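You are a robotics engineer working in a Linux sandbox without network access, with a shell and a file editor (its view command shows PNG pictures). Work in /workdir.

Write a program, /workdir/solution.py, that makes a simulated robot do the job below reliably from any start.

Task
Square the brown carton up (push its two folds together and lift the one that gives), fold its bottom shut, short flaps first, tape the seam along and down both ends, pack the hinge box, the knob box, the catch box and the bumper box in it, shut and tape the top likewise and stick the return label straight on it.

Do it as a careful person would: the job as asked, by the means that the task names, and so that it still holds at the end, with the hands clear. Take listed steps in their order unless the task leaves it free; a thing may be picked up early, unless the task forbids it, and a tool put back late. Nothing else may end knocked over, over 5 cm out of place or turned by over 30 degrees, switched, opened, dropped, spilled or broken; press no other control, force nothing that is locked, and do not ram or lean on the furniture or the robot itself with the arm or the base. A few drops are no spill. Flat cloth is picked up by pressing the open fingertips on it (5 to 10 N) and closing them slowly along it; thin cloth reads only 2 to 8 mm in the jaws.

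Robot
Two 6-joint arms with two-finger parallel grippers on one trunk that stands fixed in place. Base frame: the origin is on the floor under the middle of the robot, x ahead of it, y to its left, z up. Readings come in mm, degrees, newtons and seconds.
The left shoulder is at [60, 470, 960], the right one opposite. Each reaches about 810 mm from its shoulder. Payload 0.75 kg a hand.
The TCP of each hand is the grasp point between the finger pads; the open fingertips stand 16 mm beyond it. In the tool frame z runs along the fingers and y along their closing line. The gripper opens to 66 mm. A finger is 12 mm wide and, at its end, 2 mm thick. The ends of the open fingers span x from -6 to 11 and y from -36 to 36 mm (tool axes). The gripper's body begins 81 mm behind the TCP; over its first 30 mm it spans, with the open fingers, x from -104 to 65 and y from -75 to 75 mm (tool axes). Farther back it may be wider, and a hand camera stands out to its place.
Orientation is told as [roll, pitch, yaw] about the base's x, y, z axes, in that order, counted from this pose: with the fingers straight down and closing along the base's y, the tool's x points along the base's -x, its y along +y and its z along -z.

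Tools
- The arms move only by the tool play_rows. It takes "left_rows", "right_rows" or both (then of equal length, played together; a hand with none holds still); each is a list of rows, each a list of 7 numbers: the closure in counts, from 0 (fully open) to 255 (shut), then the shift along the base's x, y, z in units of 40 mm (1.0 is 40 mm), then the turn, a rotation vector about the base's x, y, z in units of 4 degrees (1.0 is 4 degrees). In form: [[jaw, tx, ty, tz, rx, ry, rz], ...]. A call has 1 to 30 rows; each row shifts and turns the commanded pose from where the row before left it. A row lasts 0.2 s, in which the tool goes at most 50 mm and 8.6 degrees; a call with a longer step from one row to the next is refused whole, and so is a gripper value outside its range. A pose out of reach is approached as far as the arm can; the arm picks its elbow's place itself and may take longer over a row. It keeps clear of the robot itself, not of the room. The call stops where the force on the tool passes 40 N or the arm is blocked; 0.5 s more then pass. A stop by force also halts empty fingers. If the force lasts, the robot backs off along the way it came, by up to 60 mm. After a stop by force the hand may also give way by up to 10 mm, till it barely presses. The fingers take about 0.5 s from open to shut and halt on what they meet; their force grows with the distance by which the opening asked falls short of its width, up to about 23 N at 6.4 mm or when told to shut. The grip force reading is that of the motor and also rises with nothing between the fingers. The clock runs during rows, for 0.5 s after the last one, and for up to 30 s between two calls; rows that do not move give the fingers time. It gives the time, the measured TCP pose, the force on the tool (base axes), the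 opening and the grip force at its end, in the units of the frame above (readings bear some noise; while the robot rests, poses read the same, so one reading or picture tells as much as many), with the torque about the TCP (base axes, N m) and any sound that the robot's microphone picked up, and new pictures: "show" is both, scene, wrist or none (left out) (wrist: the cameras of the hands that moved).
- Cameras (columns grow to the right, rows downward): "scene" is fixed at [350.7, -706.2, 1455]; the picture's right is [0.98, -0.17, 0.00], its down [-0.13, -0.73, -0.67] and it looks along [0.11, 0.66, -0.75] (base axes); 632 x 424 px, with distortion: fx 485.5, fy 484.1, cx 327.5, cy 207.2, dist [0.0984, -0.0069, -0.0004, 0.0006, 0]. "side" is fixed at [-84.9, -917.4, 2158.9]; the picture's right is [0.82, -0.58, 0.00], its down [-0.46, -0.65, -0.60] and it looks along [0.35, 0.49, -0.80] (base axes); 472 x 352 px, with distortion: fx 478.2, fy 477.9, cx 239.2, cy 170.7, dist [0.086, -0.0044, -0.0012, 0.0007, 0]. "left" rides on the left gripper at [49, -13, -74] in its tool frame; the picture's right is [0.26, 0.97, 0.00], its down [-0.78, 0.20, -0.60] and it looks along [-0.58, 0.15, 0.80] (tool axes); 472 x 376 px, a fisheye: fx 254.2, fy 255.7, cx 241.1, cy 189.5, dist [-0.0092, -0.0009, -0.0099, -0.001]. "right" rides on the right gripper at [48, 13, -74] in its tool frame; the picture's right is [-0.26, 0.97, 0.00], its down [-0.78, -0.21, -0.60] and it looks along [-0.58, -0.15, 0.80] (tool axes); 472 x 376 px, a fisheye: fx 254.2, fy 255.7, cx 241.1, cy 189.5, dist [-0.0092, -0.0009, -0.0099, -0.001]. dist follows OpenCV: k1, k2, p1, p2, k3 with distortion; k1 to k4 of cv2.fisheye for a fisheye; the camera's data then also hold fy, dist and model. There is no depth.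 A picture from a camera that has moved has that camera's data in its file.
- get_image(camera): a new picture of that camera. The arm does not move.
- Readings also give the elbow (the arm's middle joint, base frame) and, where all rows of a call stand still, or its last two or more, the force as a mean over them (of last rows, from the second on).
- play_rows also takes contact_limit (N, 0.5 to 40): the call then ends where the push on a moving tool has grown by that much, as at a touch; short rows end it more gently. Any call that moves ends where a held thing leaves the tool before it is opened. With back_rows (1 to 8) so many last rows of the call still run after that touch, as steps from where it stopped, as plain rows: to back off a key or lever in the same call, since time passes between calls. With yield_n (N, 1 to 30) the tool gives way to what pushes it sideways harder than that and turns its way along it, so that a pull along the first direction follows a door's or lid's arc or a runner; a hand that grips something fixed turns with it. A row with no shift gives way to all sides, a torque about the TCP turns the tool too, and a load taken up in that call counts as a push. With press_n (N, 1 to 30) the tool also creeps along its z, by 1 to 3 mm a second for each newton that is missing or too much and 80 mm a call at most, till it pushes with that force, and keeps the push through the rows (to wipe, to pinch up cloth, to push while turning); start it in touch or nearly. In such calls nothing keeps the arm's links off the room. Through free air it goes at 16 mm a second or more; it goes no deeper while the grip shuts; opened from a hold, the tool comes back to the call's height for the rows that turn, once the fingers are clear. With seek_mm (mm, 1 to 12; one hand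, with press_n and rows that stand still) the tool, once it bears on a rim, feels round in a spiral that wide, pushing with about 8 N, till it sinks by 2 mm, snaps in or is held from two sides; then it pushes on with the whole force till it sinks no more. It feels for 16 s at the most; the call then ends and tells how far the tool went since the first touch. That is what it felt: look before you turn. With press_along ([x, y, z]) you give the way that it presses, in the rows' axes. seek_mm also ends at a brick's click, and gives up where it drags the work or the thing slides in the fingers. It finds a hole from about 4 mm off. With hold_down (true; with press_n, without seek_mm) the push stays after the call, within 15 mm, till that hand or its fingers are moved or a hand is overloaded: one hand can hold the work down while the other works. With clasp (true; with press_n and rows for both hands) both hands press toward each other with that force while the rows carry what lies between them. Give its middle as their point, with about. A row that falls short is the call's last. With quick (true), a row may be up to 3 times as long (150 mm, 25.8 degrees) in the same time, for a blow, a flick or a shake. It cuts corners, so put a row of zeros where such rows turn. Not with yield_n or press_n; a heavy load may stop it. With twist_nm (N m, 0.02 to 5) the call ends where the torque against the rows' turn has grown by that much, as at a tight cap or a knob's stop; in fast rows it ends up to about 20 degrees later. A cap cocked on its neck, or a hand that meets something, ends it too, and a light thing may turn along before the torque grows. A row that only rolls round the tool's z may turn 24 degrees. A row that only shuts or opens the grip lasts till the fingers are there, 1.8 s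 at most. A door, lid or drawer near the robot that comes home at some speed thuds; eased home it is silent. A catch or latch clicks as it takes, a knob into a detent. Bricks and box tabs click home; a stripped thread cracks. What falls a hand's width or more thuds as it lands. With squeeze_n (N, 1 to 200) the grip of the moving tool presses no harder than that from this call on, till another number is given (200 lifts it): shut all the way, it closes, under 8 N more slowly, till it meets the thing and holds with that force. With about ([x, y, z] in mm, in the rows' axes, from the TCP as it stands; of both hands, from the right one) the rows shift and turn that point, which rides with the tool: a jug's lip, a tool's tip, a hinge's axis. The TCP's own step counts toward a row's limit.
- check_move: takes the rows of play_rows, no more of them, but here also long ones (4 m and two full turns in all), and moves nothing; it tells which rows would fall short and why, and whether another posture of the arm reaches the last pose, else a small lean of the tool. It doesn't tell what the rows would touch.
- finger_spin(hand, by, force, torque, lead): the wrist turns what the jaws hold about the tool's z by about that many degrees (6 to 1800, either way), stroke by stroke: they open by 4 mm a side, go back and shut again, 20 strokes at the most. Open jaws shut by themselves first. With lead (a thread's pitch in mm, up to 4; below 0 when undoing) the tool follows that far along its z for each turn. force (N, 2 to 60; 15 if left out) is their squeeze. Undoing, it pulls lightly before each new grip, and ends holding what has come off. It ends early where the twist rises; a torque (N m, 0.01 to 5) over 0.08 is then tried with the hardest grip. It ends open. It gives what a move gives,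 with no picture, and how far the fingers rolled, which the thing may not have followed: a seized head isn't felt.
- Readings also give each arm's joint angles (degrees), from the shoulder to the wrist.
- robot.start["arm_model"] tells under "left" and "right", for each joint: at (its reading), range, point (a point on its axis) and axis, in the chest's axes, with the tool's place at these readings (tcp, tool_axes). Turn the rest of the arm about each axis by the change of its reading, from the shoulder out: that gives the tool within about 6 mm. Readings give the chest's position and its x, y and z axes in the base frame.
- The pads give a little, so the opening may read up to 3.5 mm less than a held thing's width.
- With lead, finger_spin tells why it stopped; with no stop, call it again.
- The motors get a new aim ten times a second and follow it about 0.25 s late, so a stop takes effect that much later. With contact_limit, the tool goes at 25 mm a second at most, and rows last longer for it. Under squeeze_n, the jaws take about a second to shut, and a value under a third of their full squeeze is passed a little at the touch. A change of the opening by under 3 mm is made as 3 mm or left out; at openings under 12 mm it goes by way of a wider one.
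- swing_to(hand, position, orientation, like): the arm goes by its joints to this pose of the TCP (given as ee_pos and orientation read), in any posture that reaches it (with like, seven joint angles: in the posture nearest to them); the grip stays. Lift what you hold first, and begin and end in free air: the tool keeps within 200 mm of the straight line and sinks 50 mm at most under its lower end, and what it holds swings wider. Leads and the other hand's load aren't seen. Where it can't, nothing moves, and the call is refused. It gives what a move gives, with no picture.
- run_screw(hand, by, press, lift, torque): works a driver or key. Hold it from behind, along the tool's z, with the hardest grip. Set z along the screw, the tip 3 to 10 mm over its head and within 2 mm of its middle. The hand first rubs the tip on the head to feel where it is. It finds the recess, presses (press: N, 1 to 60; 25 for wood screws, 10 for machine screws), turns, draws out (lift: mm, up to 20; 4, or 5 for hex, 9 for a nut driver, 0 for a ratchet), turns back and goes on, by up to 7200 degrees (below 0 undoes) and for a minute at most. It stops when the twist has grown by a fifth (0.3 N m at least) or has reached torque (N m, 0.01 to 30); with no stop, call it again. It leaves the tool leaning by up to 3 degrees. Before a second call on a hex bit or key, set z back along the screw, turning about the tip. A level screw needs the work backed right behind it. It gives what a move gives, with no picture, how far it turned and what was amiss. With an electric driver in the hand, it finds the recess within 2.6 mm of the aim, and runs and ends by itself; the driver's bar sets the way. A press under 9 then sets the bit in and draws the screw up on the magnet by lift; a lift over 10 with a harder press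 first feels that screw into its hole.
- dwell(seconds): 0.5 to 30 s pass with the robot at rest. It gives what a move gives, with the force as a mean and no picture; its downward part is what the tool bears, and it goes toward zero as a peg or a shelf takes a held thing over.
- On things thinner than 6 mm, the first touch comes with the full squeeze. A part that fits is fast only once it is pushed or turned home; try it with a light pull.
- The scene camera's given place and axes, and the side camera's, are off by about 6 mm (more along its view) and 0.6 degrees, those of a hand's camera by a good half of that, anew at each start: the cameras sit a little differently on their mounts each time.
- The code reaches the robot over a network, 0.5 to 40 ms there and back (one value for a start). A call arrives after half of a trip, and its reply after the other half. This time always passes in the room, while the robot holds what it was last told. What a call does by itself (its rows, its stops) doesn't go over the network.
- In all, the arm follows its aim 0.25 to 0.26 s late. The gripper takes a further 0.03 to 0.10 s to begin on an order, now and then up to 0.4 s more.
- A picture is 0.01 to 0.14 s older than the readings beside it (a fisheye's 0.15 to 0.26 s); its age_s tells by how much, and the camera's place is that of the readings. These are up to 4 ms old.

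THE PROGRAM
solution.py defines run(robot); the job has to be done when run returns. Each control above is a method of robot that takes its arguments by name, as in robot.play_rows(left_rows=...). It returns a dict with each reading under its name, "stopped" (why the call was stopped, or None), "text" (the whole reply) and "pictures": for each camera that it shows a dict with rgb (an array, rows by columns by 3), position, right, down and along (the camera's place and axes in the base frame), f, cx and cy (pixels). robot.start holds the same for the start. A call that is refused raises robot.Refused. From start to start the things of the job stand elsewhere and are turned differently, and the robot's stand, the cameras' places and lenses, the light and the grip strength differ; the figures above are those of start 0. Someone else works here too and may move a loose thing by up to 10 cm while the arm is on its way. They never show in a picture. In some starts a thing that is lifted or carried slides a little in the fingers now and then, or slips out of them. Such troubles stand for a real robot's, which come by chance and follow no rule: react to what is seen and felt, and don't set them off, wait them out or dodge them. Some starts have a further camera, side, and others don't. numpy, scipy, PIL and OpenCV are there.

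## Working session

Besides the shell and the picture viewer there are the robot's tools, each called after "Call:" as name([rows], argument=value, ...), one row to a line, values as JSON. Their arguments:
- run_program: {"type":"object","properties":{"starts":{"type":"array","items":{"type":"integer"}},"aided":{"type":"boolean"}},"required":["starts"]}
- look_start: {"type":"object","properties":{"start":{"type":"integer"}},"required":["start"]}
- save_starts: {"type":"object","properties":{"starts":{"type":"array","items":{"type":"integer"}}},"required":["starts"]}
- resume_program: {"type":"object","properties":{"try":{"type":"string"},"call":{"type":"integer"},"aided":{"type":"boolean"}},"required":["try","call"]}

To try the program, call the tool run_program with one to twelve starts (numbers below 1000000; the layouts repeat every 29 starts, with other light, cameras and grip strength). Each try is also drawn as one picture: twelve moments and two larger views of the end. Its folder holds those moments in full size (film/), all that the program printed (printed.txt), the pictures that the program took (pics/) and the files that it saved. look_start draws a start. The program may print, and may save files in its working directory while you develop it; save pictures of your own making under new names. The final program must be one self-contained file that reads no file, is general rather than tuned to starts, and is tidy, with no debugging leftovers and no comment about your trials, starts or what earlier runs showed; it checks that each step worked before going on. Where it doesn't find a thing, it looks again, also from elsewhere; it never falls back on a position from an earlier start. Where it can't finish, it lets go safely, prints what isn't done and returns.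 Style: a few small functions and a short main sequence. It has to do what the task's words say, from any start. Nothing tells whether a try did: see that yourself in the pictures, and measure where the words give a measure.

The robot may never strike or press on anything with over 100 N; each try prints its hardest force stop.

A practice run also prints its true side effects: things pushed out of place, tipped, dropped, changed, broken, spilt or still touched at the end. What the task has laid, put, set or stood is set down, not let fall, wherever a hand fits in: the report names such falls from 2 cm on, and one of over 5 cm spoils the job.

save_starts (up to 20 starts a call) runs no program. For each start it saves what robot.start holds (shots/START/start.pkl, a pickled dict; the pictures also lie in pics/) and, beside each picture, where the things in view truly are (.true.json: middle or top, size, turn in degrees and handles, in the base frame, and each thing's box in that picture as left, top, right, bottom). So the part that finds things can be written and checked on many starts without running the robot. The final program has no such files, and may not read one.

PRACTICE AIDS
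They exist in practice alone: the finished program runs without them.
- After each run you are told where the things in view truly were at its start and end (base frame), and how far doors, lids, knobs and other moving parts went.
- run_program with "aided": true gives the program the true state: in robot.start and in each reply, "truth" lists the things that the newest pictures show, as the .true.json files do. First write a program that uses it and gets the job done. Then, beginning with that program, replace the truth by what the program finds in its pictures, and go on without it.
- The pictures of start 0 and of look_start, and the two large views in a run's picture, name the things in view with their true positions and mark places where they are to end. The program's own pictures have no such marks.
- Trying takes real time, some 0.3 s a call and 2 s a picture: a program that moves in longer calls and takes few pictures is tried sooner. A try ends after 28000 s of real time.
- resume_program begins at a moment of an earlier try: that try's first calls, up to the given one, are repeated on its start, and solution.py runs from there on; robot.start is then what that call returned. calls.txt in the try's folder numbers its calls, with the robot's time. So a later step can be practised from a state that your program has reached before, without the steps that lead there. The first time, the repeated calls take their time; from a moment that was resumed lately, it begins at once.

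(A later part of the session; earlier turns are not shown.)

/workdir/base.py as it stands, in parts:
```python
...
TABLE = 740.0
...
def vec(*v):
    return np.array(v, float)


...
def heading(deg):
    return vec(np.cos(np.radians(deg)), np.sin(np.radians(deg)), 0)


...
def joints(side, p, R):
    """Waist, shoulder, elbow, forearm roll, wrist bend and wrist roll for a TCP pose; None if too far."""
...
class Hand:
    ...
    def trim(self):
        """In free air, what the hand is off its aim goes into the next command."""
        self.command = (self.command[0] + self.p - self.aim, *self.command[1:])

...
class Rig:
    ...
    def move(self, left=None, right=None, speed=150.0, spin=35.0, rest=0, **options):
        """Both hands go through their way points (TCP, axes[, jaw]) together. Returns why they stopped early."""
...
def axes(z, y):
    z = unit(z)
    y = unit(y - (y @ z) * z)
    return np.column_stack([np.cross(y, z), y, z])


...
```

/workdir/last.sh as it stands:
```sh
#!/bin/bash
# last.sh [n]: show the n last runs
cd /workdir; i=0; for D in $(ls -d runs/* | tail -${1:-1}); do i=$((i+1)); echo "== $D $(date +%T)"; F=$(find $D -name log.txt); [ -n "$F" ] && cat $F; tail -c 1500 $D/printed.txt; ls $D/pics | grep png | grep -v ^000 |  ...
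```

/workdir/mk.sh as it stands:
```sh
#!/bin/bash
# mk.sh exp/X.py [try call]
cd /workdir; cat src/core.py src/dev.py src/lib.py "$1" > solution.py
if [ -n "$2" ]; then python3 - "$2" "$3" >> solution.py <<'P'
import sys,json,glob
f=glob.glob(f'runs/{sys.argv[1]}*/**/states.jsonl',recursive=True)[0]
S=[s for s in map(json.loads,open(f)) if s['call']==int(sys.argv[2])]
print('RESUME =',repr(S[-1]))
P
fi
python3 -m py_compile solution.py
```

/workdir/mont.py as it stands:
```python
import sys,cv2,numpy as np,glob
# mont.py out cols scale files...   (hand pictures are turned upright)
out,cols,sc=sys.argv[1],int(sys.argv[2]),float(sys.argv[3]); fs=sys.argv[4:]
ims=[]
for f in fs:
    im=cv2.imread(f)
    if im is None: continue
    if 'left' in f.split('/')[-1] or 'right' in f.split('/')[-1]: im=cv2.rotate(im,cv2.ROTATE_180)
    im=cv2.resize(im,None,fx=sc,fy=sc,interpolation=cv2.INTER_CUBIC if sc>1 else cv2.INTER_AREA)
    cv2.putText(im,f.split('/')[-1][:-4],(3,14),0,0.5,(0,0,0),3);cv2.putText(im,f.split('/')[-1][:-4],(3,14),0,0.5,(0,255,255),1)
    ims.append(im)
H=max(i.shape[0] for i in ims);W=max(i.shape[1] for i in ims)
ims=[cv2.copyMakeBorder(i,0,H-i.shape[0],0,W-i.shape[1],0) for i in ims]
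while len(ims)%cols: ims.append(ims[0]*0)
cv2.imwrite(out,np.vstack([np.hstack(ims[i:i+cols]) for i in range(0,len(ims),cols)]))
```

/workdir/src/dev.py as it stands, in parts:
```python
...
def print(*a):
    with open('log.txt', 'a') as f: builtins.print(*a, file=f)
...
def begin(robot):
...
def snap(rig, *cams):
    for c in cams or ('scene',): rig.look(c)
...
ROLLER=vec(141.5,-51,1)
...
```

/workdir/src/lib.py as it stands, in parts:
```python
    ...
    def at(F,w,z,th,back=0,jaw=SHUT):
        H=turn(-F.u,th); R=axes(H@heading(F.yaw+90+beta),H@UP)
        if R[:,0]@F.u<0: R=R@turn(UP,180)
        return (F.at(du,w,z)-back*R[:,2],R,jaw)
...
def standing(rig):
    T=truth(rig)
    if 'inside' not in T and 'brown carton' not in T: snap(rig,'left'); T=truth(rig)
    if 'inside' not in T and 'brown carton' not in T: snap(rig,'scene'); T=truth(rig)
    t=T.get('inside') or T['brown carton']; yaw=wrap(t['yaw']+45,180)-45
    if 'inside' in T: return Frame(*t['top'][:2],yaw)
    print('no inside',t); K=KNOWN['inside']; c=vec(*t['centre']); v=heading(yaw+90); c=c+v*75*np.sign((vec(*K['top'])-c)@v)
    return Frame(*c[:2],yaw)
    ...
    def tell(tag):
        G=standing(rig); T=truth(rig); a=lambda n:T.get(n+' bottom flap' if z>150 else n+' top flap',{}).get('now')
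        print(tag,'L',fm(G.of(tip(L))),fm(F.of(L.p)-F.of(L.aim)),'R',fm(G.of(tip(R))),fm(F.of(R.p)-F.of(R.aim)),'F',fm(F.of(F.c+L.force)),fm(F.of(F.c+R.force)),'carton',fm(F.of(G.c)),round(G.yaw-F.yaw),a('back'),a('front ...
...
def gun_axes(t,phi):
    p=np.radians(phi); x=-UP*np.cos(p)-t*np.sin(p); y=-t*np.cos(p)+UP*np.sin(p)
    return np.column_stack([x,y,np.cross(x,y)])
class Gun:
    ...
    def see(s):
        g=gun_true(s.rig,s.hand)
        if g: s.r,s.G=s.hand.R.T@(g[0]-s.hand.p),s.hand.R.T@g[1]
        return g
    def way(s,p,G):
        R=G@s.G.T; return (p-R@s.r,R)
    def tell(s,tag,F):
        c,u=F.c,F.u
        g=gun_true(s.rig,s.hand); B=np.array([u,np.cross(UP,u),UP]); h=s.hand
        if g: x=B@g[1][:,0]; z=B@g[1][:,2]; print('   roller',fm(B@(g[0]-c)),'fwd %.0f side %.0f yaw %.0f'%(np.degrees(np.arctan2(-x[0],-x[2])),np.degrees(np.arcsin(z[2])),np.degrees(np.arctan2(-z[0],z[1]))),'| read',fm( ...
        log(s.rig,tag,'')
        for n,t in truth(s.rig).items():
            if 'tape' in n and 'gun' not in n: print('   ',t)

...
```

View /workdir/v/a.png

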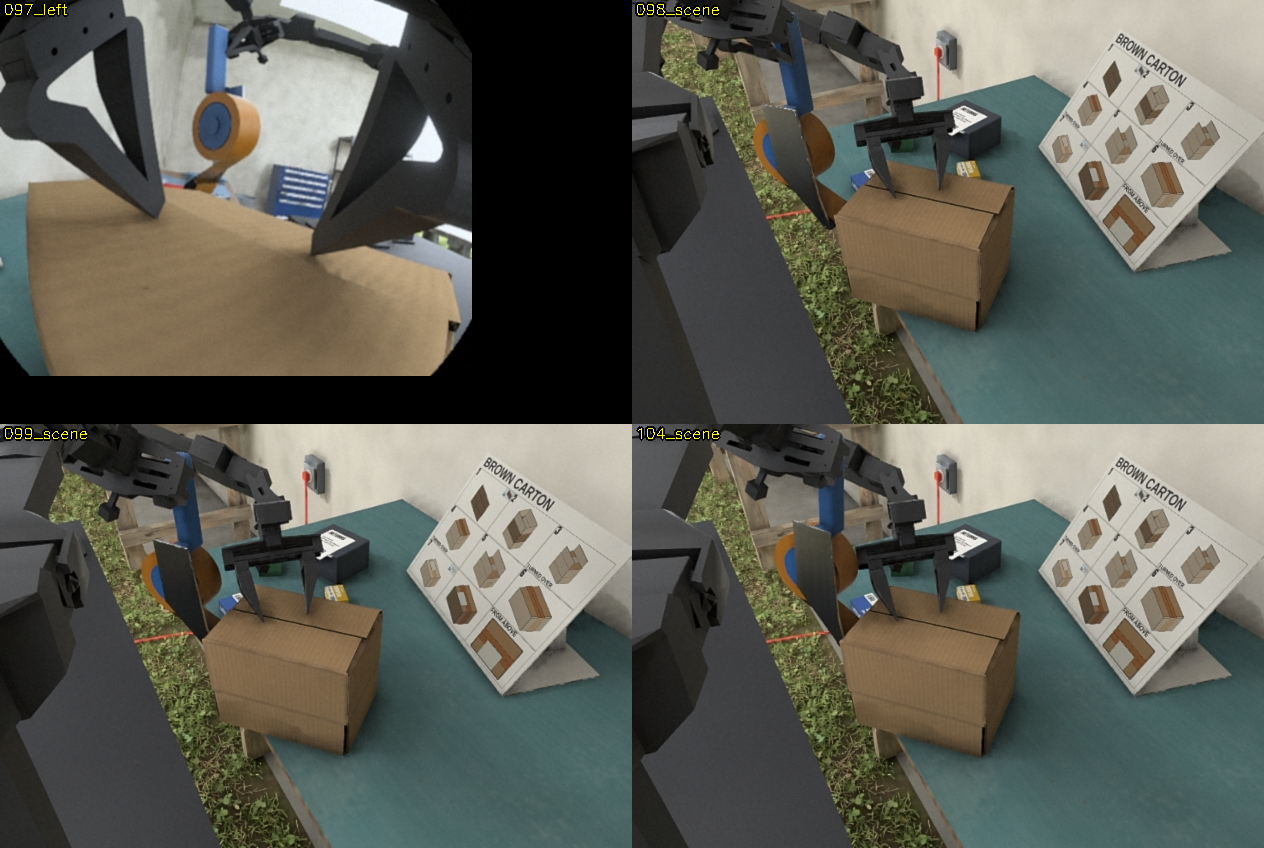

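```bash
cd /workdir && cat t_tape.py t_tape2.py | head -80; grep -l rip runs/*/calls.txt runs/*/printed.txt runs/*/*/log.txt runs/*/log.txt 2>/dev/null; cat runs/040_start6/printed.txt | tail -20; ls runs/040_start6
```

```text
from base import *
import builtins; print=builtins.print
def branch(q,flip):
    return vec(*q[:3],wrap(q[3]+180),-q[4],wrap(q[5]+180)) if flip else q
LO,HI=vec(-175,-104,2,-175,-105,-175),vec(175,70,178,175,126,175)
def track(side,path):
    qs=[joints(side,*w[:2]) for w in path]
    if any(q is None for q in qs): return -99,None
    best=(-99,None)
    for f in (0,1):
        Q=np.array([branch(q,f) for q in qs]); Q=np.degrees(np.unwrap(np.radians(Q),axis=0))
        s=min((Q-LO)[:,1:].min(),(HI-Q)[:,1:].min(),np.abs(Q[:,4]).min()-8)
        best=max(best,(s,Q),key=lambda a:a[0])
    return best
def stroke(c,psi,Z,al,gx,roll):
    t=heading(psi+180); out=[]
    for s,z,phi in ((-150,-50,0),(-122,-60,0),(-122,0,0),(-110,12,5),(-50,12,10),(30,12,20),(110,12,35),(122,0,45),(122,-60,48),(122,-65,33),(150,-40,30)):
        G=gun_axes(t,phi); r=vec(*c,TABLE+Z+z)+s*t
        p=r+G@(vec(gx,-17.5,0)-ROLLER); a=np.radians(al)
        zz=-G[:,2]*np.cos(a)+G[:,0]*np.sin(a); R=axes(zz,G[:,1]*roll); out.append((p,R))
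    return out
if __name__=='__main__':
  for al in (10,30,45):
   for roll in (1,-1):
    w=stroke((410,-100),-35,178,al,-45,roll); print('alpha',al,'roll',roll,'fisheye up' if w[0][1][2,0]>0 else 'fisheye down')
    for psi in (0,-20,-35,-50,-65):
        print('  psi',psi,[[int(track('right',stroke((x,y),psi,Z,al,-45,roll))[0]) for Z in (178,108)] for x in (390,430) for y in (-50,-110,-170)])
  s,Q=track('right',stroke((410,-100),-35,178,30,-45,1)); print(Q); print(np.array([w[0] for w in stroke((410,-100),-35,178,30,-45,1)]))
  s,Q=track('right',stroke((410,-100),-35,108,30,-45,-1)); print(Q)
from t_tape import *
def stroke(c,psi,Z,al,gx):
    t=heading(psi); out=[]
    for s,z,phi in ((-150,-50,0),(-122,-60,0),(-122,0,0),(-110,12,5),(-50,12,10),(30,12,15),(110,12,25),(122,0,45),(122,-60,48),(122,-65,33),(150,-40,30)):
        G=gun_axes(t,phi); r=vec(*c,TABLE+Z+z)+s*t
        p=r+G@(vec(gx,-17.5,0)-ROLLER); a=np.radians(al)
        zz=G[:,2]*np.cos(a)+G[:,0]*np.sin(a); R=axes(zz,-G[:,1]*-1); out.append((p,R))
    return out
for gx in (-80,):
  for al in (25,35,45,55,65):
    w=stroke((410,-100),-35,178,al,gx); print('alpha',al,'fisheye up' if w[0][1][2,0]>0 else 'fisheye down')
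    for psi in (-20,-30,-40,-50,-65):
        print('  psi',psi,[[int(track('right',stroke((x,y),psi,Z,al,gx))[0]) for Z in (178,108)] for x in (390,430) for y in (-50,-110,-170)])
s,Q=track('right',stroke((410,-100),-38,178,45,-80)); print(np.c_[Q,[w[0] for w in stroke((410,-100),-38,178,45,-80)]])
s,Q=track('right',stroke((410,-100),-38,108,45,-80)); print(Q)
runs/003_start0/printed.txt
runs/006_start22/log.txt
runs/007_start6/log.txt
runs/033_start6/log.txt
calls.txt
film
film.png
log.txt
pics
printed.txt
solution.py
states.jsonl
truth.jsonl
```

```bash
cd /workdir && for r in 035 036 037; do echo == $r; cat $(find runs/${r}_start6 -name log.txt) | cut -c1-200 | tail -45; done
```

```text
== 035
   roller 224,145,192 fwd 1 side -2 yaw 4 | read 236,153,200 aim 230,150,198 F 3,-3,-6
[off] #93 Kbf=90 fbf=90 lbf=97 lw=92 rbf=97 carton:373,-81,866 y-108 t90 inside:446,-106,911 y-108
[free] #94 l: tip 477,-14,964 e 0,-1,-7 F 1,-2,-3 w66 | r: tip 515,-317,1170 e 4,-3,2 F -4,-2,-7 w22 | Kbf=90 fbf=90 lbf=97 lw=92 rbf=97 carton:373,-81,866 y-108 t90 inside:446,-106,911 y-108
[later] #95 l: tip 477,-14,969 e 0,-1,-2 F 4,-1,-1 w66 | r: tip 516,-316,1171 e 5,-2,2 F -2,-1,-5 w22 | Kbf=90 fbf=90 lbf=97 lw=92 rbf=97 carton:373,-81,866 y-108 t90 inside:446,-106,911 y-108
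== 036
stand (-99.5, 30, 30) [array([  49.,   17.,  129., -170.,   30.,  100.]), array([ 44.,   9., 115., 179.,   8., 107.]), array([  33.,   19.,   76.,   33.,   58., -104.]), None]
[at flap] #41 r: tip 403,-97,889 e -2,2,0 F -2,-2,2 w66 | lw=91 carton:506,-75,742 y-80 inside:462,-83,819 y-80
[pinched] #42 r: tip 408,-93,900 e 2,5,10 F -1,0,8 w5 | Kbf=-21 lw=92 carton:511,-74,742 y-80 inside:467,-82,818 y-80
  #43 right hand out of reach, approached as far as the arm can row 8 (row 8: joint 4 at its end (1 is at the shoulder); short by 16.0 mm and 6.0 degrees)
[45] #43 r: tip 457,-89,984 e 0,0,0 F -5,7,-3 w2 | Kbf=-6 lw=91 carton:479,-52,817 y-85 t28 inside:475,-66,905 y-85
  #44 right hand out of reach, approached as far as the arm can row 1 (row 1: joint 4 at its end (1 is at the shoulder); short by 19.0 mm and 5.0 degrees)
[hanging] #44 r: tip 458,-89,986 e 0,0,0 F -2,5,-4 w2 | Kbf=-6 lw=91 carton:480,-56,818 y-84 t28 inside:476,-68,906 y-84
  #45 right hand out of reach, approached as far as the arm can row 1 (row 1: joint 4 at its end (1 is at the shoulder); short by 7.0 mm and 6.0 degrees)
[down] #45 r: tip 459,-88,987 e 0,0,0 F -4,6,-2 w2 | Kbf=-6 lw=91 carton:474,-51,820 y-85 t30 inside:473,-64,908 y-85
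[off] #47 r: tip 423,-119,1024 e -0,3,10 F 4,4,-1 w32 | Kbf=-8 lw=85 carton:423,-88,818 y-85 t38 inside:436,-87,906 y-85
[array([-40.,  23.,  79., -17.,  64., -40.]), array([-46.,  37.,  70., -16.,  57., -44.]), array([18., 14., 92., 23., 71.,  6.]), array([27., 23., 94., 25., 57.,  9.])]
  #48 right hand out of reach, approached as far as the arm can row 2 (row 2: joint 4 at its end (1 is at the shoulder); short by 8.0 mm and 4.0 degrees)
  #49 right hand out of reach, approached as far as the arm can row 1 (row 1: joint 4 at its end (1 is at the shoulder); short by 3.0 mm and 4.0 degrees)
[90] #49 l: tip 347,137,1060 e 0,0,0 F -3,3,-3 w66 | r: tip 430,-127,1050 e 0,0,0 F -2,-2,-2 w66 | Kbf=-7 lw=83 carton:370,-98,742 y-90 inside:325,-99,818 y-90
  #50 right hand out of reach, approached as far as the arm can row 1 (row 1: joint 4 at its end (1 is at the shoulder); short by 4.0 mm and 3.0 degrees)
[over] #50 l: tip 352,131,1051 e 0,0,0 F -3,3,-3 w66 | r: tip 431,-128,1051 e 0,0,0 F -3,-3,-1 w66 | Kbf=-7 lw=83 carton:370,-98,742 y-90 inside:325,-99,818 y-90
[held] #51 l: tip 353,130,1052 e 1,-1,2 F -2,1,-0 w66 | r: tip 432,-128,1052 e 1,1,1 F -2,-0,1 w66 | Kbf=-7 lw=83 carton:370,-98,742 y-90 inside:325,-99,818 y-90
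  #52 right hand out of reach, approached as far as the arm can row 1 (row 1: joint 4 at its end (1 is at the shoulder); short by 5.0 mm and 4.0 degrees)
[off] #52 l: tip 358,123,1039 e 0,0,0 F -4,4,-2 w66 | r: tip 434,-130,1045 e 0,0,0 F -3,-4,-1 w66 | Kbf=-7 lw=83 carton:370,-98,742 y-90 inside:325,-99,818 y-90
[None, None, array([ 90.,   5., 103., -49.,  78., 104.]), array([ 78.,  14., 110., -57.,  60., 111.])]
  #53 right hand out of reach, approached as far as the arm can row 5 (row 5: joint 4 at its end (1 is at the shoulder); short by 8.0 mm and 2.0 degrees)
  #54 right hand out of reach, approached as far as the arm can row 1 (row 1: joint 4 at its end (1 is at the shoulder); short by 12.0 mm and 4.0 degrees)
[45] #54 l: tip 390,35,1024 e 0,0,0 F -6,4,-2 w0 | r: tip 424,-123,1043 e 0,0,0 F 2,2,-0 w0 | Kbf=-7 lw=83 carton:370,-98,742 y-90 inside:325,-99,818 y-90
  #55 right hand out of reach, approached as far as the arm can row 1 (row 1: joint 4 at its end (1 is at the shoulder); short by 11.0 mm and 5.0 degrees)
[90] #55 l: tip 391,25,1014 e 0,0,0 F -5,4,-2 w0 | r: tip 424,-122,1042 e 0,0,0 F 4,4,0 w0 | Kbf=-7 lw=83 carton:370,-98,742 y-90 inside:325,-99,818 y-90
[held] #56 l: tip 391,25,1015 e 0,-1,1 F -3,3,0 w0 | r: tip 423,-122,1043 e -1,-0,0 F 3,2,0 w0 | Kbf=-7 lw=83 carton:370,-98,742 y-90 inside:325,-99,818 y-90
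  #57 right hand out of reach, approached as far as the arm can row 1 (row 1: joint 4 at its end (1 is at the shoulder); short by 12.0 mm and 6.0 degrees)
[off] #57 l: tip 391,14,1005 e 0,0,0 F -4,5,-2 w0 | r: tip 422,-122,1042 e 0,0,0 F 4,4,1 w0 | Kbf=-7 lw=83 carton:370,-98,742 y-90 inside:325,-99,818 y-90
  #58 right hand out of reach, approached as far as the arm can row 2 (row 2: joint 4 at its end (1 is at the shoulder); short by 13.0 mm and 1.0 degrees)
[gun] #61 r: tip 549,-522,747 e 0,0,-3 F -2,0,5 w24 | Kbf=-7 lw=83 carton:370,-98,742 y-90 inside:325,-99,818 y-90
   roller 213,280,366 fwd 72 side 77 yaw 30 | read 213,280,366 aim 209,279,381 F -0,3,-4
[hang] #67 Kbf=-7 lw=83 carton:370,-98,742 y-90 inside:325,-99,818 y-90
== 037
stand 14.0 10 30
[at flap] #41 r: tip 408,-104,887 e -0,0,2 F -1,-3,2 w66 | lw=91 carton:506,-75,742 y-80 inside:462,-83,819 y-80
[pinched] #42 r: tip 413,-95,904 e 5,9,18 F -1,0,13 w4 | Kbf=-21 lw=93 carton:509,-75,742 y-80 inside:465,-82,818 y-80
[hanging] #43 r: tip 418,-112,1030 e 2,-1,0 F -5,-4,-4 w2 | Kbf=-8 lw=89 carton:296,-161,901 y-48 t70 inside:343,-129,969 y-48
[down] #44 r: tip 468,-64,966 e 3,-2,3 F -6,-5,-1 w2 | Kbf=6 lw=88 carton:330,-131,876 y-48 t86 inside:388,-86,926 y-48
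[off] #46 r: tip 465,-81,1015 e 2,-3,-0 F 2,2,-3 w32 | lw=86 carton:322,-122,866 y-53 t90 inside:383,-76,911 y-53
[array([-64.,   7., 101.,   5.,  50.,  77.]), array([-62.,  25.,  91.,   5.,  42.,  78.]), array([ 22.,  33.,  61.,  21.,  92., -16.]), array([ 29.,  34.,  76.,  23.,  75., -15.])]
[90] #48 l: tip 330,-10,914 e 2,-6,10 F -0,-2,7 w66 | r: tip 435,-145,913 e -2,3,9 F 1,1,6 w66 | Kbf=-2 fbf=-2 lbf=73 lw=87 rbf=72 carton:323,-124,866 y-53 t90 inside:384,-77,911 y-53
[over] #49 l: tip 314,19,862 e 4,-2,5 F 6,-8,-0 w66 | r: tip 444,-159,862 e -12,14,5 F -4,3,2 w66 | Kbf=-2 lbf=151 lw=87 rbf=130 carton:322,-122,866 y-53 t90 inside:384,-77,911 y-53
[held] #50 l: tip 313,19,861 e 3,-2,5 F 4,-6,-2 w66 | r: tip 445,-161,860 e -10,12,3 F -3,2,1 w66 | Kbf=-2 lbf=153 lw=87 rbf=133 carton:322,-122,866 y-53 t90 inside:384,-76,911 y-53
[off] #51 l: tip 279,63,961 e 2,-2,-0 F 2,-5,0 w66 | r: tip 488,-215,967 e -0,1,6 F -8,-2,-1 w66 | Kbf=-2 lbf=93 lw=87 rbf=80 carton:323,-124,866 y-53 t90 inside:384,-77,911 y-53
[array([-37.,  40.,  48., -44.,  70.,  68.]), array([-45.,  39.,  68., -49.,  51.,  77.]), array([ 64., -16., 126., -41.,  32.,  56.]), array([ 58.,   7., 121., -70.,  17.,  83.])]
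[45] #53 l: tip 448,-30,967 e 32,24,7 F 12,0,3 w0 | r: tip 350,-102,958 e -3,-1,-1 F -10,-11,4 w0 | Kbf=25 Ktf=6 fbf=12 lbf=93 lw=91 rbf=81 carton:363,-126,866 y-47 t90 inside:418,-73,911 y-47
[90] #54 l: tip 432,-44,922 e 25,16,9 F 2,1,6 w0 | r: tip 359,-93,918 e -2,1,4 F -4,-2,8 w0 | Kbf=88 Ktf=13 ftf=-3 lbf=93 lw=92 rbf=89 carton:385,-115,866 y-46 t91 inside:441,-60,910 y-46
[held] #55 l: tip 400,-64,916 e -6,-4,3 F 1,-3,4 w0 | r: tip 360,-92,917 e -2,2,4 F -2,-2,7 w0 | Kbf=82 ftf=-4 lbf=93 lw=92 rbf=89 carton:386,-114,866 y-46 t90 inside:441,-60,911 y-46
[off] #56 l: tip 432,-41,1002 e -1,-0,-1 F -1,1,-3 w0 | r: tip 336,-114,1005 e 1,-0,1 F 1,1,-3 w0 | Kbf=45 Ktf=4 lbf=92 lw=92 rbf=84 carton:386,-115,866 y-45 t90 inside:441,-61,911 y-45
[gun] #60 r: tip 537,-531,753 e -0,1,-2 F 1,1,5 w22 | Kbf=45 Ktf=4 lbf=92 lw=92 rbf=84 carton:386,-115,866 y-45 t90 inside:441,-61,911 y-45
   roller 239,-278,150 fwd 5 side -4 yaw 0 | read 239,-278,150 aim 238,-271,158 F 3,3,-3
[hang] #66 Kbf=45 Ktf=4 lbf=92 lw=92 rbf=84 carton:386,-115,866 y-45 t90 inside:441,-61,911 y-45
```

```bash
cd /workdir && cat > exp/g2.py <<'E'
def run(robot):
    rig=begin(robot); L,R=rig.left,rig.right
    F=standing(rig); Z=179
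    snap(rig,'left'); gun=Gun(rig,R); gun.tell('hang',F)
    P=lambda s,z,phi,w=0: gun.way(F.at(s,w,Z+z),gun_axes(F.u,phi))
    for phi in (-15,-30,-45): print(phi,[joints('right',*P(s,z,phi)) for s,z in ((-150,-70),(-100,-30))])
    for phi in (-20,-35):
        rig.move(right=[P(-150,-75,phi)],speed=60,spin=20,show='scene'); R.trim(); gun.see(); gun.tell('hover',F)
        rig.move(right=[P(-95,-75,phi)],speed=60,show='scene'); gun.tell('wall',F)
        rig.move(right=P(-90,-35,phi),speed=50,show='scene'); gun.tell('up',F)
        rig.move(right=P(-150,-35,phi),speed=50); gun.tell('off',F)
E
./mk.sh exp/g2.py 040 74; cat src/core.py src/dev.py src/lib.py > base.py; cat > t_a.py <<'E'
from t_tape import *
for c in ((386,-86),(420,-150)):
  for psi in (-49,):
    for Z in (179,105):
      for phi in (0,-20,-35,-50):
        t=heading(psi); G=gun_axes(t,phi); r=vec(*c,TABLE+Z-70)-122*t
        p=r+G@(vec(-95,-17.5,0)-ROLLER); a=np.radians(45)
        zz=G[:,2]*np.cos(a)+G[:,0]*np.sin(a); R=axes(zz,G[:,1]); 
        print(c,Z,phi,p,joints('right',p,R),R[2,0].round(1))
E
python3 t_a.py
```

```text
(386, -86) 179 0 [ 283.   31. 1086.] [ 74.  13.  80. -30.  52.  44.] -0.7
(386, -86) 179 -20 [ 231.   90. 1060.] [ 86.  31.  58. -45.  72.  44.] -0.7
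(386, -86) 179 -35 [ 198.  129. 1024.] [ 92.  50.  33. -54.  87.  35.] -0.6
(386, -86) 179 -50 [172. 158. 975.] None -0.5
(386, -86) 105 0 [ 283.   31. 1012.] [ 74.  15.  91. -37.  40.  54.] -0.7
(386, -86) 105 -20 [231.  90. 986.] [ 86.  32.  70. -49.  63.  54.] -0.7
(386, -86) 105 -35 [198. 129. 950.] [ 92.  51.  47. -55.  78.  46.] -0.6
(386, -86) 105 -50 [172. 158. 901.] None -0.5
(420, -150) 179 0 [ 317.  -33. 1086.] [ 66.   3.  92. -25.  45.  37.] -0.7
(420, -150) 179 -20 [ 265.   26. 1060.] [ 81.  17.  79. -46.  63.  46.] -0.7
(420, -150) 179 -35 [ 232.   65. 1024.] [ 89.  31.  68. -56.  75.  45.] -0.6
(420, -150) 179 -50 [206.  94. 975.] [ 93.  47.  54. -63.  85.  40.] -0.5
(420, -150) 105 0 [ 317.  -33. 1012.] [ 66.   6. 103. -34.  33.  48.] -0.7
(420, -150) 105 -20 [265.  26. 986.] [ 81.  21.  89. -52.  54.  58.] -0.7
(420, -150) 105 -35 [232.  65. 950.] [ 89.  35.  75. -59.  68.  56.] -0.6
(420, -150) 105 -50 [206.  94. 901.] [ 93.  52.  59. -65.  81.  49.] -0.5
```

Call:
resume_program(try="040_start6", call=74, aided=true)

```text
start 6: the program ran to its end; ended at 156 s after 6 calls; force stops 0; side effects: return carton back bottom is still touched; return carton front bottom is still touched; return gun is still touched; picture: runs/041_start6/film.png
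truly, at the start (base frame, mm): brown carton middle [493.0, -78.0, 742.0], turned -79.0 degrees; hinge box middle [391.0, 192.0, 755.0], turned 93.0 degrees; brown carton inside top [450.0, -86.0, 818.0], turned -79.0 degrees; knob box middle [530.0, 343.0, 760.0], turned -116.0 degrees; catch box middle [477.0, 127.0, 754.0], turned 36.0 degrees; bumper box middle [597.0, 144.0, 752.0], turned -108.0 degrees; return label middle [637.0, 261.0, 815.0], turned -75.0 degrees; brown carton front bottom flap middle [406.0, -94.0, 742.0], turned to 0.0 degrees (shut 90.0, open 0.0); brown carton left bottom flap middle [404.0, -59.0, 748.0], turned to 0.0 degrees (shut 90.0, open 0.0); brown carton back bottom flap middle [434.0, -242.0, 751.0], turned to 0.0 degrees (shut 90.0, open 0.0); label feeder middle [663.0, 268.0, 777.0], turned -75.0 degrees; brown carton right bottom flap middle [444.0, -275.0, 744.0], turned to -0.0 degrees (shut 90.0, open 0.0); brown carton left wall middle [487.0, -43.0, 748.0], turned to 2.0 degrees (shut 90.0, open 0.0); brown carton back wall middle [521.0, -225.0, 751.0], turned to 178.0 degrees (shut 90.0, open 0.0); brown carton right wall middle [528.0, -260.0, 744.0], turned to 2.0 degrees (shut 90.0, open 0.0); brown carton left top flap middle [570.0, -28.0, 748.0], turned to 0.0 degrees (shut 90.0, open 0.0)
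truly, at the end (base frame, mm): brown carton middle [328.0, -136.0, 866.0], turned -49.0 degrees; hinge box middle [391.0, 192.0, 755.0], turned 93.0 degrees; brown carton inside top [386.0, -86.0, 911.0], turned -49.0 degrees; knob box middle [530.0, 343.0, 760.0], turned -116.0 degrees; catch box middle [477.0, 127.0, 754.0], turned 36.0 degrees; bumper box middle [597.0, 144.0, 752.0], turned -108.0 degrees; return label middle [637.0, 261.0, 815.0], turned -75.0 degrees; brown carton back bottom flap middle [420.0, -65.0, 918.0], turned to 88.7 degrees (shut 90.0, open 0.0); brown carton front bottom flap middle [357.0, -111.0, 917.0], turned to 89.7 degrees (shut 90.0, open 0.0); brown carton left bottom flap middle [339.0, -34.0, 910.0], turned to 94.9 degrees (shut 90.0, open 0.0); brown carton right bottom flap middle [438.0, -143.0, 910.0], turned to 94.1 degrees (shut 90.0, open 0.0); brown carton back wall middle [449.0, -40.0, 866.0], turned to 92.6 degrees (shut 90.0, open 0.0); brown carton left wall middle [315.0, -4.0, 866.0], turned to 87.4 degrees (shut 90.0, open 0.0); blue tape gun middle [199.0, 122.0, 918.0], turned -54.0 degrees; brown carton right wall middle [462.0, -173.0, 866.0], turned to 87.4 degrees (shut 90.0, open 0.0); brown carton back top flap middle [448.0, -41.0, 778.0], turned to 1.3 degrees (shut 90.0, open 0.0)
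truly, parts that move: brown carton front bottom flap turns from 90 (shut) to 0 (open) degrees: 0 at the start, -1.4 to 90.5 on the way, 89.7 at the end; brown carton left bottom flap turns from 90 (shut) to 0 (open) degrees: 0 at the start, 0 to 102.4 on the way, 94.9 at the end; brown carton back bottom flap turns from 90 (shut) to 0 (open) degrees: 0 at the start, -1.6 to 88.7 on the way, 88.7 at the end; brown carton right bottom flap turns from 90 (shut) to 0 (open) degrees: -0 at the start, -0 to 102.5 on the way, 94.1 at the end; brown carton left wall turns from 90 (shut) to 0 (open) degrees: 2 at the start, 2 to 89 on the way, 87.4 at the end; brown carton back wall turns from 90 (shut) to 0 (open) degrees: 178 at the start, 91 to 178 on the way, 92.6 at the end; brown carton right wall turns from 90 (shut) to 0 (open) degrees: 2 at the start, 2 to 89 on the way, 87.4 at the end; brown carton left top flap turns from 90 (shut) to 0 (open) degrees: 0 at the start, 0 to 0 on the way, -0 at the end
```

```bash
cd /workdir && ./last.sh | cut -c1-220
```

```text
== runs/041_start6 20:19:44
   roller -136,-32,137 fwd -3 side -7 yaw -2 | read -136,-32,137 aim -139,-28,147 F 4,-5,-6
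[hang] #75 Kbf=88 fbf=89 lbf=95 lw=87 rbf=94 carton:328,-136,866 y-49 t90 inside:386,-86,911 y-49
-15 [array([ 91.,  26.,  64., -52.,  66.,  51.]), array([ 87.,  18.,  69., -50.,  65.,  45.])]
-30 [array([ 97.,  46.,  40., -58.,  80.,  40.]), array([ 94.,  33.,  54., -58.,  77.,  40.])]
-45 [None, array([ 98.,  52.,  33., -66.,  87.,  29.])]
   roller -148,-1,88 fwd -20 side -1 yaw 1 | read -148,-1,88 aim -145,3,100 F 7,-6,-6
[hover] #76 Kbf=88 fbf=89 lbf=95 lw=87 rbf=94 carton:328,-136,866 y-49 t90 inside:386,-86,911 y-49
   roller -121,-8,95 fwd -16 side -1 yaw 1 | read -114,-9,98 aim -95,0,104 F -12,6,-4
[wall] #77 Kbf=88 fbf=89 lbf=95 lw=87 rbf=94 carton:328,-136,866 y-49 t90 inside:386,-86,911 y-49
   roller -121,-6,132 fwd -15 side -1 yaw 1 | read -111,-7,136 aim -90,0,144 F -5,2,-7
[up] #78 Kbf=88 fbf=89 lbf=95 lw=87 rbf=94 carton:328,-136,866 y-49 t90 inside:386,-86,911 y-49
   roller -161,-7,139 fwd -18 side -1 yaw -1 | read -152,-3,144 aim -150,0,144 F 8,-6,-7
[off] #79 Kbf=88 fbf=90 lbf=95 lw=87 rbf=94 carton:328,-136,866 y-49 t90 inside:386,-86,911 y-49
  FATAL ['row 9 (row 9: the arm is stretched; short by 10.0 mm and 1.0 degrees)'] [48.1, 41.3, 0.0, 63.2, 46.1, 56.6, -77.8] [98.0, 60.3, 0.0, 14.7, -58.2, 89.4, 28.4]
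099_scene 100_left 101_scene 102_scene 103_scene 105_scene 
```

```bash
cd /workdir && for r in 032 033 034; do echo == $r; cat $(find runs/${r}_start6 -name log.txt) | cut -c1-170 | sed 's/Kbf.*carton/ c/' | tail -45; done; ls runs/033_start6/pics runs/034_start6/pics runs/035_start6/pics | grep png
```

```text
== 032
[45] #55 l: tip 369,-92,970 e -12,-10,9 F -8,6,5 w0 | r: tip 476,-105,967 e 13,-9,6 F 11,2,2 w0 |  c:353,-80,866 y-106 t90 inside:42
[90] #56 l: tip 382,-86,932 e -17,-14,19 F -2,-1,14 w0 | r: tip 449,-109,921 e 5,-2,8 F 1,0,7 w0 |  c:363,-83,866 y-106
[held] #57 l: tip 383,-85,929 e -17,-13,16 F -3,-1,11 w0 | r: tip 447,-108,918 e 3,-1,5 F 0,-1,6 w0 |  c:363,-83,866 y-
[off] #58 l: tip 362,-81,1001 e 1,0,-2 F 0,-2,-2 w0 | r: tip 484,-96,1003 e 2,1,0 F -6,-2,-1 w0 |  c:373,-82,866 y-108 t90 inside:44
  #60 left hand out of reach, approached as far as the arm can row 5 (row 5: the arm is stretched; short by 5.0 mm and 1.0 degrees)
[holding] #61 l: tip 469,-37,924 e -1,-5,12 F 3,-2,12 w66 | r: tip 448,-211,1062 e -0,-0,0 F 6,2,1 w0 |  c:374,-82,866 y-108 t
[] #62 l: tip 469,-37,924 e -1,-5,12 F 3,-2,12 w66 | r: tip 448,-211,1062 e -0,-0,0 F 6,2,1 w0 |  c:374,-82,866 y-108 t90 insi
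[gun] #66 r: tip 549,-522,748 e -0,1,-2 F -1,-0,5 w22 |  c:374,-82,866 y-108 t90 inside:446,-106,911 y-108
   gun ('452,-373,1066', 139.0, 97, '454,-397,1158', '907,1224')
[] #72 l: tip 470,-36,920 e -0,-4,9 F 0,-0,11 w66 | r: tip 443,-382,1162 e 0,2,-9 F 4,2,-3 w22 |  c:374,-82,866 y-108 t90 insi
== 033
   roller 299,72,183 fwd 3 side -7 yaw -3 | read 299,72,183 aim 297,76,192 F -3,3,-2
[start] #73  c:374,-82,866 y-108 t90 inside:446,-106,911 y-108
[200. -29. 146.] [[ 87.  -8. -49.]
 [  7. 100.  -5.]
 [ 49.   1.  87.]]
[ 65.   7.  74. -60.  78.  92.] [ 404. -134. 1203.]
[ 60. -25. 117. -63.  64. 108.] [ 356. -278. 1164.]
[ 49. -42. 154. -88.  41. 153.] [ 329. -360. 1049.]
[  23.  -41.  176. -159.   38. -127.] [ 312. -413.  983.]
   roller 18,3,218 fwd 16 side 0 yaw 0 | read 5,-5,218 aim -0,-0,229 F 5,-0,-7
[above] #74  c:374,-82,866 y-108 t90 inside:446,-106,911 y-108
   roller 9,-1,199 fwd 18 side -1 yaw -1 | read 8,-2,198 aim -0,-0,204 F -8,2,-2
[near] #75  c:374,-82,866 y-108 t90 inside:446,-106,911 y-108
   roller 7,1,191 fwd 19 side -1 yaw -1 | read 5,-0,190 aim -0,-0,187 F -7,0,2
[touch] #76  c:374,-82,866 y-108 t90 inside:446,-106,911 y-108
  #78 heard rip
   roller 8,4,190 fwd 19 side 0 yaw -1 | read 3,2,189 aim -0,-0,181 F -7,1,4
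[press] #78  c:374,-82,866 y-108 t90 inside:446,-106,911 y-108
  #79 heard rip
   roller 32,4,190 fwd 20 side 0 yaw -2 | read 28,0,188 aim 30,-0,181 F -7,1,3
[30] #79  c:373,-82,866 y-108 t90 inside:446,-106,911 y-108
  #80 heard rip
   roller 61,4,190 fwd 20 side 0 yaw -2 | read 57,1,188 aim 60,-0,181 F -5,-0,2
[60] #80  c:373,-82,866 y-108 t90 inside:446,-106,911 y-108
  #81 heard rip
   roller 98,4,190 fwd 20 side 0 yaw -2 | read 95,1,188 aim 95,-0,181 F -6,1,3
[95] #81  c:373,-82,866 y-108 t90 inside:446,-106,911 y-108
== 034
   roller 98,4,190 fwd 20 side 0 yaw -2 | read 98,4,190 aim 98,2,182 F -5,0,2
[start] #83  c:373,-82,866 y-108 t90 inside:446,-106,911 y-108
   roller 131,13,173 fwd 46 side 1 yaw -3 | read 127,1,163 aim 117,0,170 F -4,0,-2
[corner] #84  c:373,-82,866 y-108 t90 inside:446,-106,911 y-108
   roller 128,15,155 fwd 46 side 1 yaw -2 | read 124,2,144 aim 116,0,148 F -0,-2,-2
[-30] #85  c:373,-82,866 y-108 t90 inside:446,-106,911 y-108
   roller 131,20,133 fwd 46 side 2 yaw -3 | read 126,2,120 aim 116,0,123 F 1,-1,-1
[-55] #86  c:373,-82,866 y-108 t90 inside:446,-106,911 y-108
  #87 heard snap
   roller 130,14,126 fwd 36 side 1 yaw -3 | read 127,3,118 aim 118,-0,118 F 4,-0,-5
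[37] #87  c:373,-82,866 y-108 t90 inside:446,-106,911 y-108
   roller 140,15,124 fwd 24 side 1 yaw -1 | read 136,12,121 aim 120,0,118 F 8,-1,-2
[27] #88  c:373,-82,866 y-108 t90 inside:446,-106,911 y-108
   roller 152,14,129 fwd 12 side 0 yaw 1 | read 142,19,130 aim 122,0,118 F 9,-1,3
[17] #89  c:373,-81,866 y-108 t90 inside:446,-106,911 y-108
   roller 168,12,118 fwd 12 side 0 yaw 1 | read 155,18,118 aim 135,-0,103 F 3,0,7
[on] #90  c:373,-81,866 y-108 t90 inside:446,-106,911 y-108
   roller 185,-4,104 fwd 15 side -2 yaw -0 | read 182,1,103 aim 175,-0,103 F -6,-0,-4
[off] #91  c:373,-81,866 y-108 t90 inside:446,-106,911 y-108
096_scene.png
097_scene.png
098_scene.png
099_scene.png
100_right.png
100_scene.png
101_left.png
102_scene.png
103_scene.png
104_scene.png
105_scene.png
106_left.png
109_left.png
110_scene.png
111_scene.png
112_scene.png
113_scene.png
114_scene.png
115_scene.png
116_scene.png
117_scene.png
118_scene.png
121_scene.png
122_scene.png
123_scene.png
124_left.png
124_scene.png
127_scene.png
```

```bash
cd /workdir && cat > exp/g3.py <<'E'
def run(robot):
    rig=begin(robot); L,R=rig.left,rig.right
    F=standing(rig); Z=179
    snap(rig,'left'); gun=Gun(rig,R); gun.tell('hang',F)
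    P=lambda s,z,phi,w=0: gun.way(F.at(s,w,Z+z),gun_axes(F.u,phi))
    print([joints('right',*P(60,12,phi)) for phi in (30,45,60,75)])
    rig.move(right=[P(-160,30,0,-150),P(60,50,30,-190),P(70,50,70)],speed=120,spin=25,show='scene'); R.trim(); gun.see(); gun.tell('hover',F)
    for phi in (75,60,45,30):
        rig.move(right=[P(60,35,phi)],speed=60,show='scene'); R.trim(); gun.see()
        rig.move(right=[P(60,0,phi),P(70,0,phi)],speed=40); gun.tell('press %d'%phi,F)
        if 'rip' in str(rig.reply.get('heard')): break
    rig.move(right=[P(85,0,60)],speed=40,show='scene'); gun.tell('on',F)
    rig.move(right=[P(100,0,75)],speed=40); gun.tell('on',F)
    for s,z in ((112,0),(114,-10),(100,-20),(92,-35),(92,-60)):
        rig.move(right=[P(s,z,75)],speed=40); gun.tell('corner',F)
    snap(rig,'scene')
E
./mk.sh exp/g3.py 040 74; cat > t_a.py <<'E'
from t_tape import *
for c in ((386,-86),):
  for psi in (-49,):
    for Z in (179,105):
      for s,z,phi in ((60,12,30),(60,12,45),(60,12,60),(60,12,75),(122,-60,60),(122,-60,75),(122,-60,90)):
        t=heading(psi); G=gun_axes(t,phi); r=vec(*c,TABLE+Z+z)+s*t
        p=r+G@(vec(-95,-17.5,0)-ROLLER); a=np.radians(45)
        zz=G[:,2]*np.cos(a)+G[:,0]*np.sin(a); R=axes(zz,G[:,1]); 
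        print(c,Z,phi,p,joints('right',p,R),R[2,0].round(1))
E
python3 t_a.py
```

```text
(386, -86) 179 30 [ 483. -199. 1153.] [ 19.   5.  81.  42.  61. -19.] -0.6
(386, -86) 179 45 [ 519. -240. 1122.] [  8.  12.  81.  59.  69. -27.] -0.5
(386, -86) 179 60 [ 548. -274. 1078.] [  1.  22.  80.  71.  77. -31.] -0.4
(386, -86) 179 75 [ 569. -298. 1025.] [ -3.  33.  79.  81.  84. -33.] -0.2
(386, -86) 179 60 [ 589. -321. 1006.] [ -4.  35.  74.  71.  80. -39.] -0.4
(386, -86) 179 75 [ 609. -345.  953.] [ -8.  48.  66.  79.  88. -35.] -0.2
(386, -86) 179 90 [ 620. -357.  892.] [ -9.  63.  57.  87.  94. -30.] -0.0
(386, -86) 105 30 [ 483. -199. 1079.] [ 19.   5.  95.  49.  52. -31.] -0.6
(386, -86) 105 45 [ 519. -240. 1048.] [  8.  15.  92.  64.  63. -40.] -0.5
(386, -86) 105 60 [ 548. -274. 1004.] [  1.  27.  88.  74.  73. -43.] -0.4
(386, -86) 105 75 [ 569. -298.  951.] [ -3.  40.  82.  82.  82. -43.] -0.2
(386, -86) 105 60 [ 589. -321.  932.] [ -4.  41.  78.  73.  77. -49.] -0.4
(386, -86) 105 75 [ 609. -345.  879.] [ -8.  57.  66.  80.  87. -43.] -0.2
(386, -86) 105 90 [ 620. -357.  818.] [ -9.  74.  50.  87.  94. -34.] -0.0
```

Call:
resume_program(try="040_start6", call=74, aided=true)

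```text
start 6: the program ran to its end; ended at 171 s after 15 calls; force stops 0; side effects: return carton back bottom is still touched; return carton front bottom is still touched; return gun is still touched; picture: runs/042_start6/film.png
truly, at the start (base frame, mm): brown carton middle [493.0, -78.0, 742.0], turned -79.0 degrees; hinge box middle [391.0, 192.0, 755.0], turned 93.0 degrees; brown carton inside top [450.0, -86.0, 818.0], turned -79.0 degrees; knob box middle [530.0, 343.0, 760.0], turned -116.0 degrees; catch box middle [477.0, 127.0, 754.0], turned 36.0 degrees; bumper box middle [597.0, 144.0, 752.0], turned -108.0 degrees; return label middle [637.0, 261.0, 815.0], turned -75.0 degrees; brown carton front bottom flap middle [406.0, -94.0, 742.0], turned to 0.0 degrees (shut 90.0, open 0.0); brown carton left bottom flap middle [404.0, -59.0, 748.0], turned to 0.0 degrees (shut 90.0, open 0.0); brown carton back bottom flap middle [434.0, -242.0, 751.0], turned to 0.0 degrees (shut 90.0, open 0.0); label feeder middle [663.0, 268.0, 777.0], turned -75.0 degrees; brown carton right bottom flap middle [444.0, -275.0, 744.0], turned to -0.0 degrees (shut 90.0, open 0.0); brown carton left wall middle [487.0, -43.0, 748.0], turned to 2.0 degrees (shut 90.0, open 0.0); brown carton back wall middle [521.0, -225.0, 751.0], turned to 178.0 degrees (shut 90.0, open 0.0); brown carton right wall middle [528.0, -260.0, 744.0], turned to 2.0 degrees (shut 90.0, open 0.0); brown carton left top flap middle [570.0, -28.0, 748.0], turned to 0.0 degrees (shut 90.0, open 0.0)
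truly, at the end (base frame, mm): brown carton middle [328.0, -136.0, 866.0], turned -49.0 degrees; hinge box middle [391.0, 192.0, 755.0], turned 93.0 degrees; brown carton inside top [386.0, -86.0, 911.0], turned -49.0 degrees; knob box middle [530.0, 343.0, 760.0], turned -116.0 degrees; catch box middle [477.0, 127.0, 754.0], turned 36.0 degrees; bumper box middle [597.0, 144.0, 752.0], turned -108.0 degrees; return label middle [637.0, 261.0, 815.0], turned -75.0 degrees; brown carton back bottom flap middle [420.0, -65.0, 917.0], turned to 90.4 degrees (shut 90.0, open 0.0); brown carton front bottom flap middle [357.0, -111.0, 917.0], turned to 90.4 degrees (shut 90.0, open 0.0); brown carton left bottom flap middle [339.0, -33.0, 910.0], turned to 94.9 degrees (shut 90.0, open 0.0); brown carton right bottom flap middle [438.0, -143.0, 910.0], turned to 94.1 degrees (shut 90.0, open 0.0); brown carton back wall middle [449.0, -40.0, 866.0], turned to 92.6 degrees (shut 90.0, open 0.0); brown carton left wall middle [315.0, -4.0, 866.0], turned to 87.4 degrees (shut 90.0, open 0.0); blue tape gun middle [532.0, -251.0, 987.0], turned 129.0 degrees; brown carton right wall middle [462.0, -173.0, 866.0], turned to 87.4 degrees (shut 90.0, open 0.0); brown carton back top flap middle [448.0, -41.0, 778.0], turned to 1.2 degrees (shut 90.0, open 0.0)
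truly, parts that move: brown carton front bottom flap turns from 90 (shut) to 0 (open) degrees: 0 at the start, 0 to 90.4 on the way, 90.4 at the end; brown carton left bottom flap turns from 90 (shut) to 0 (open) degrees: 0 at the start, 0 to 94.9 on the way, 94.9 at the end; brown carton back bottom flap turns from 90 (shut) to 0 (open) degrees: 0 at the start, 0 to 90.4 on the way, 90.4 at the end; brown carton right bottom flap turns from 90 (shut) to 0 (open) degrees: -0 at the start, -0 to 94.1 on the way, 94.1 at the end; brown carton left wall turns from 90 (shut) to 0 (open) degrees: 2 at the start, 2 to 87.4 on the way, 87.4 at the end; brown carton back wall turns from 90 (shut) to 0 (open) degrees: 178 at the start, 92.6 to 178 on the way, 92.6 at the end; brown carton right wall turns from 90 (shut) to 0 (open) degrees: 2 at the start, 2 to 87.4 on the way, 87.4 at the end; brown carton left top flap turns from 90 (shut) to 0 (open) degrees: 0 at the start, 0 to 0 on the way, 0 at the end
```

```bash
cd /workdir && ./last.sh | cut -c1-170 | sed 's/Kbf.*carton/ c/'
```

```text
== runs/042_start6 20:21:51
   roller -136,-32,137 fwd -3 side -7 yaw -2 | read -136,-32,137 aim -139,-28,147 F 4,-5,-6
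[hang] #75  c:328,-136,866 y-49 t90 inside:386,-86,911 y-49
[array([ 18.,  -4.,  90.,  46.,  53., -25.]), array([  6.,   4.,  90.,  64.,  62., -34.]), array([ -2.,  14.,  89.,  76.,  71., -38.]), array([ -6.,  26.,  88.,  85.,  79
   roller 88,11,244 fwd 69 side 2 yaw -2 | read 88,11,244 aim 82,12,266 F -5,-4,-4
[hover] #77  c:328,-136,866 y-49 t90 inside:386,-86,911 y-49
   roller 68,3,189 fwd 76 side 0 yaw -0 | read 69,0,187 aim 70,0,179 F -5,-4,-0
[press 75] #79  c:328,-136,866 y-49 t90 inside:386,-86,911 y-49
  #81 heard rip
   roller 68,1,190 fwd 61 side -1 yaw -0 | read 68,-1,189 aim 70,0,179 F -4,-3,-1
[press 60] #81  c:328,-136,866 y-49 t90 inside:386,-86,911 y-49
   roller 84,3,190 fwd 60 side -1 yaw -1 | read 84,1,188 aim 85,0,179 F -5,-4,-1
[on] #82  c:328,-136,866 y-49 t90 inside:386,-86,911 y-49
   roller 100,-1,190 fwd 75 side -1 yaw 0 | read 99,-2,184 aim 100,0,179 F -5,-5,-1
[on] #83  c:328,-136,866 y-49 t90 inside:386,-86,911 y-49
   roller 113,-1,189 fwd 75 side -0 yaw 1 | read 112,0,185 aim 112,-0,179 F -5,-4,-2
[corner] #84  c:328,-136,866 y-49 t90 inside:386,-86,911 y-49
  #85 heard snap, rip
   roller 113,0,190 fwd 76 side -1 yaw -0 | read 113,1,183 aim 114,0,169 F -1,-1,2
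[corner] #85  c:328,-136,866 y-49 t90 inside:386,-86,911 y-49
   roller 82,-6,226 fwd 94 side -8 yaw 1 | read 98,1,178 aim 100,0,159 F 7,5,-1
[corner] #86  c:328,-136,866 y-49 t90 inside:386,-86,911 y-49
  #87 heard rip
   roller 75,-0,214 fwd 93 side -6 yaw -1 | read 89,1,165 aim 92,-0,144 F 2,0,3
[corner] #87  c:328,-136,866 y-49 t90 inside:386,-86,911 y-49
   roller 78,4,198 fwd 91 side -2 yaw -1 | read 88,1,146 aim 92,-0,119 F 1,1,4
[corner] #88  c:328,-136,866 y-49 t90 inside:386,-86,911 y-49
100_scene 101_left 102_scene 103_scene 104_scene 106_scene 108_scene 115_scene 
```

```bash
cd /workdir && python3 mont.py v/a.png 2 1.0 P/104_scene.png P/106_scene.png P/108_scene.png P/115_scene.png; ls runs/042_start6/film; cat runs/042_start6/calls.txt | tail -16 | cut -c1-200
```

```text
00_141s.png
01_146s.png
02_146s.png
03_153s.png
04_154s.png
05_156s.png
06_156s.png
07_160s.png
08_163s.png
09_171s.png
10_171s.png
11_171s.png
74 146.3 s play_rows
75 146.4 s get_image
76 152.9 s play_rows
77 154.3 s play_rows
78 156.1 s play_rows
79 158.0 s play_rows
80 160.4 s play_rows
81 162.1 s play_rows
82 163.0 s play_rows
83 165.3 s play_rows
84 166.4 s play_rows
85 167.3 s play_rows
86 168.4 s play_rows
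87 169.6 s play_rows
88 170.9 s play_rows
89 170.9 s get_image
```

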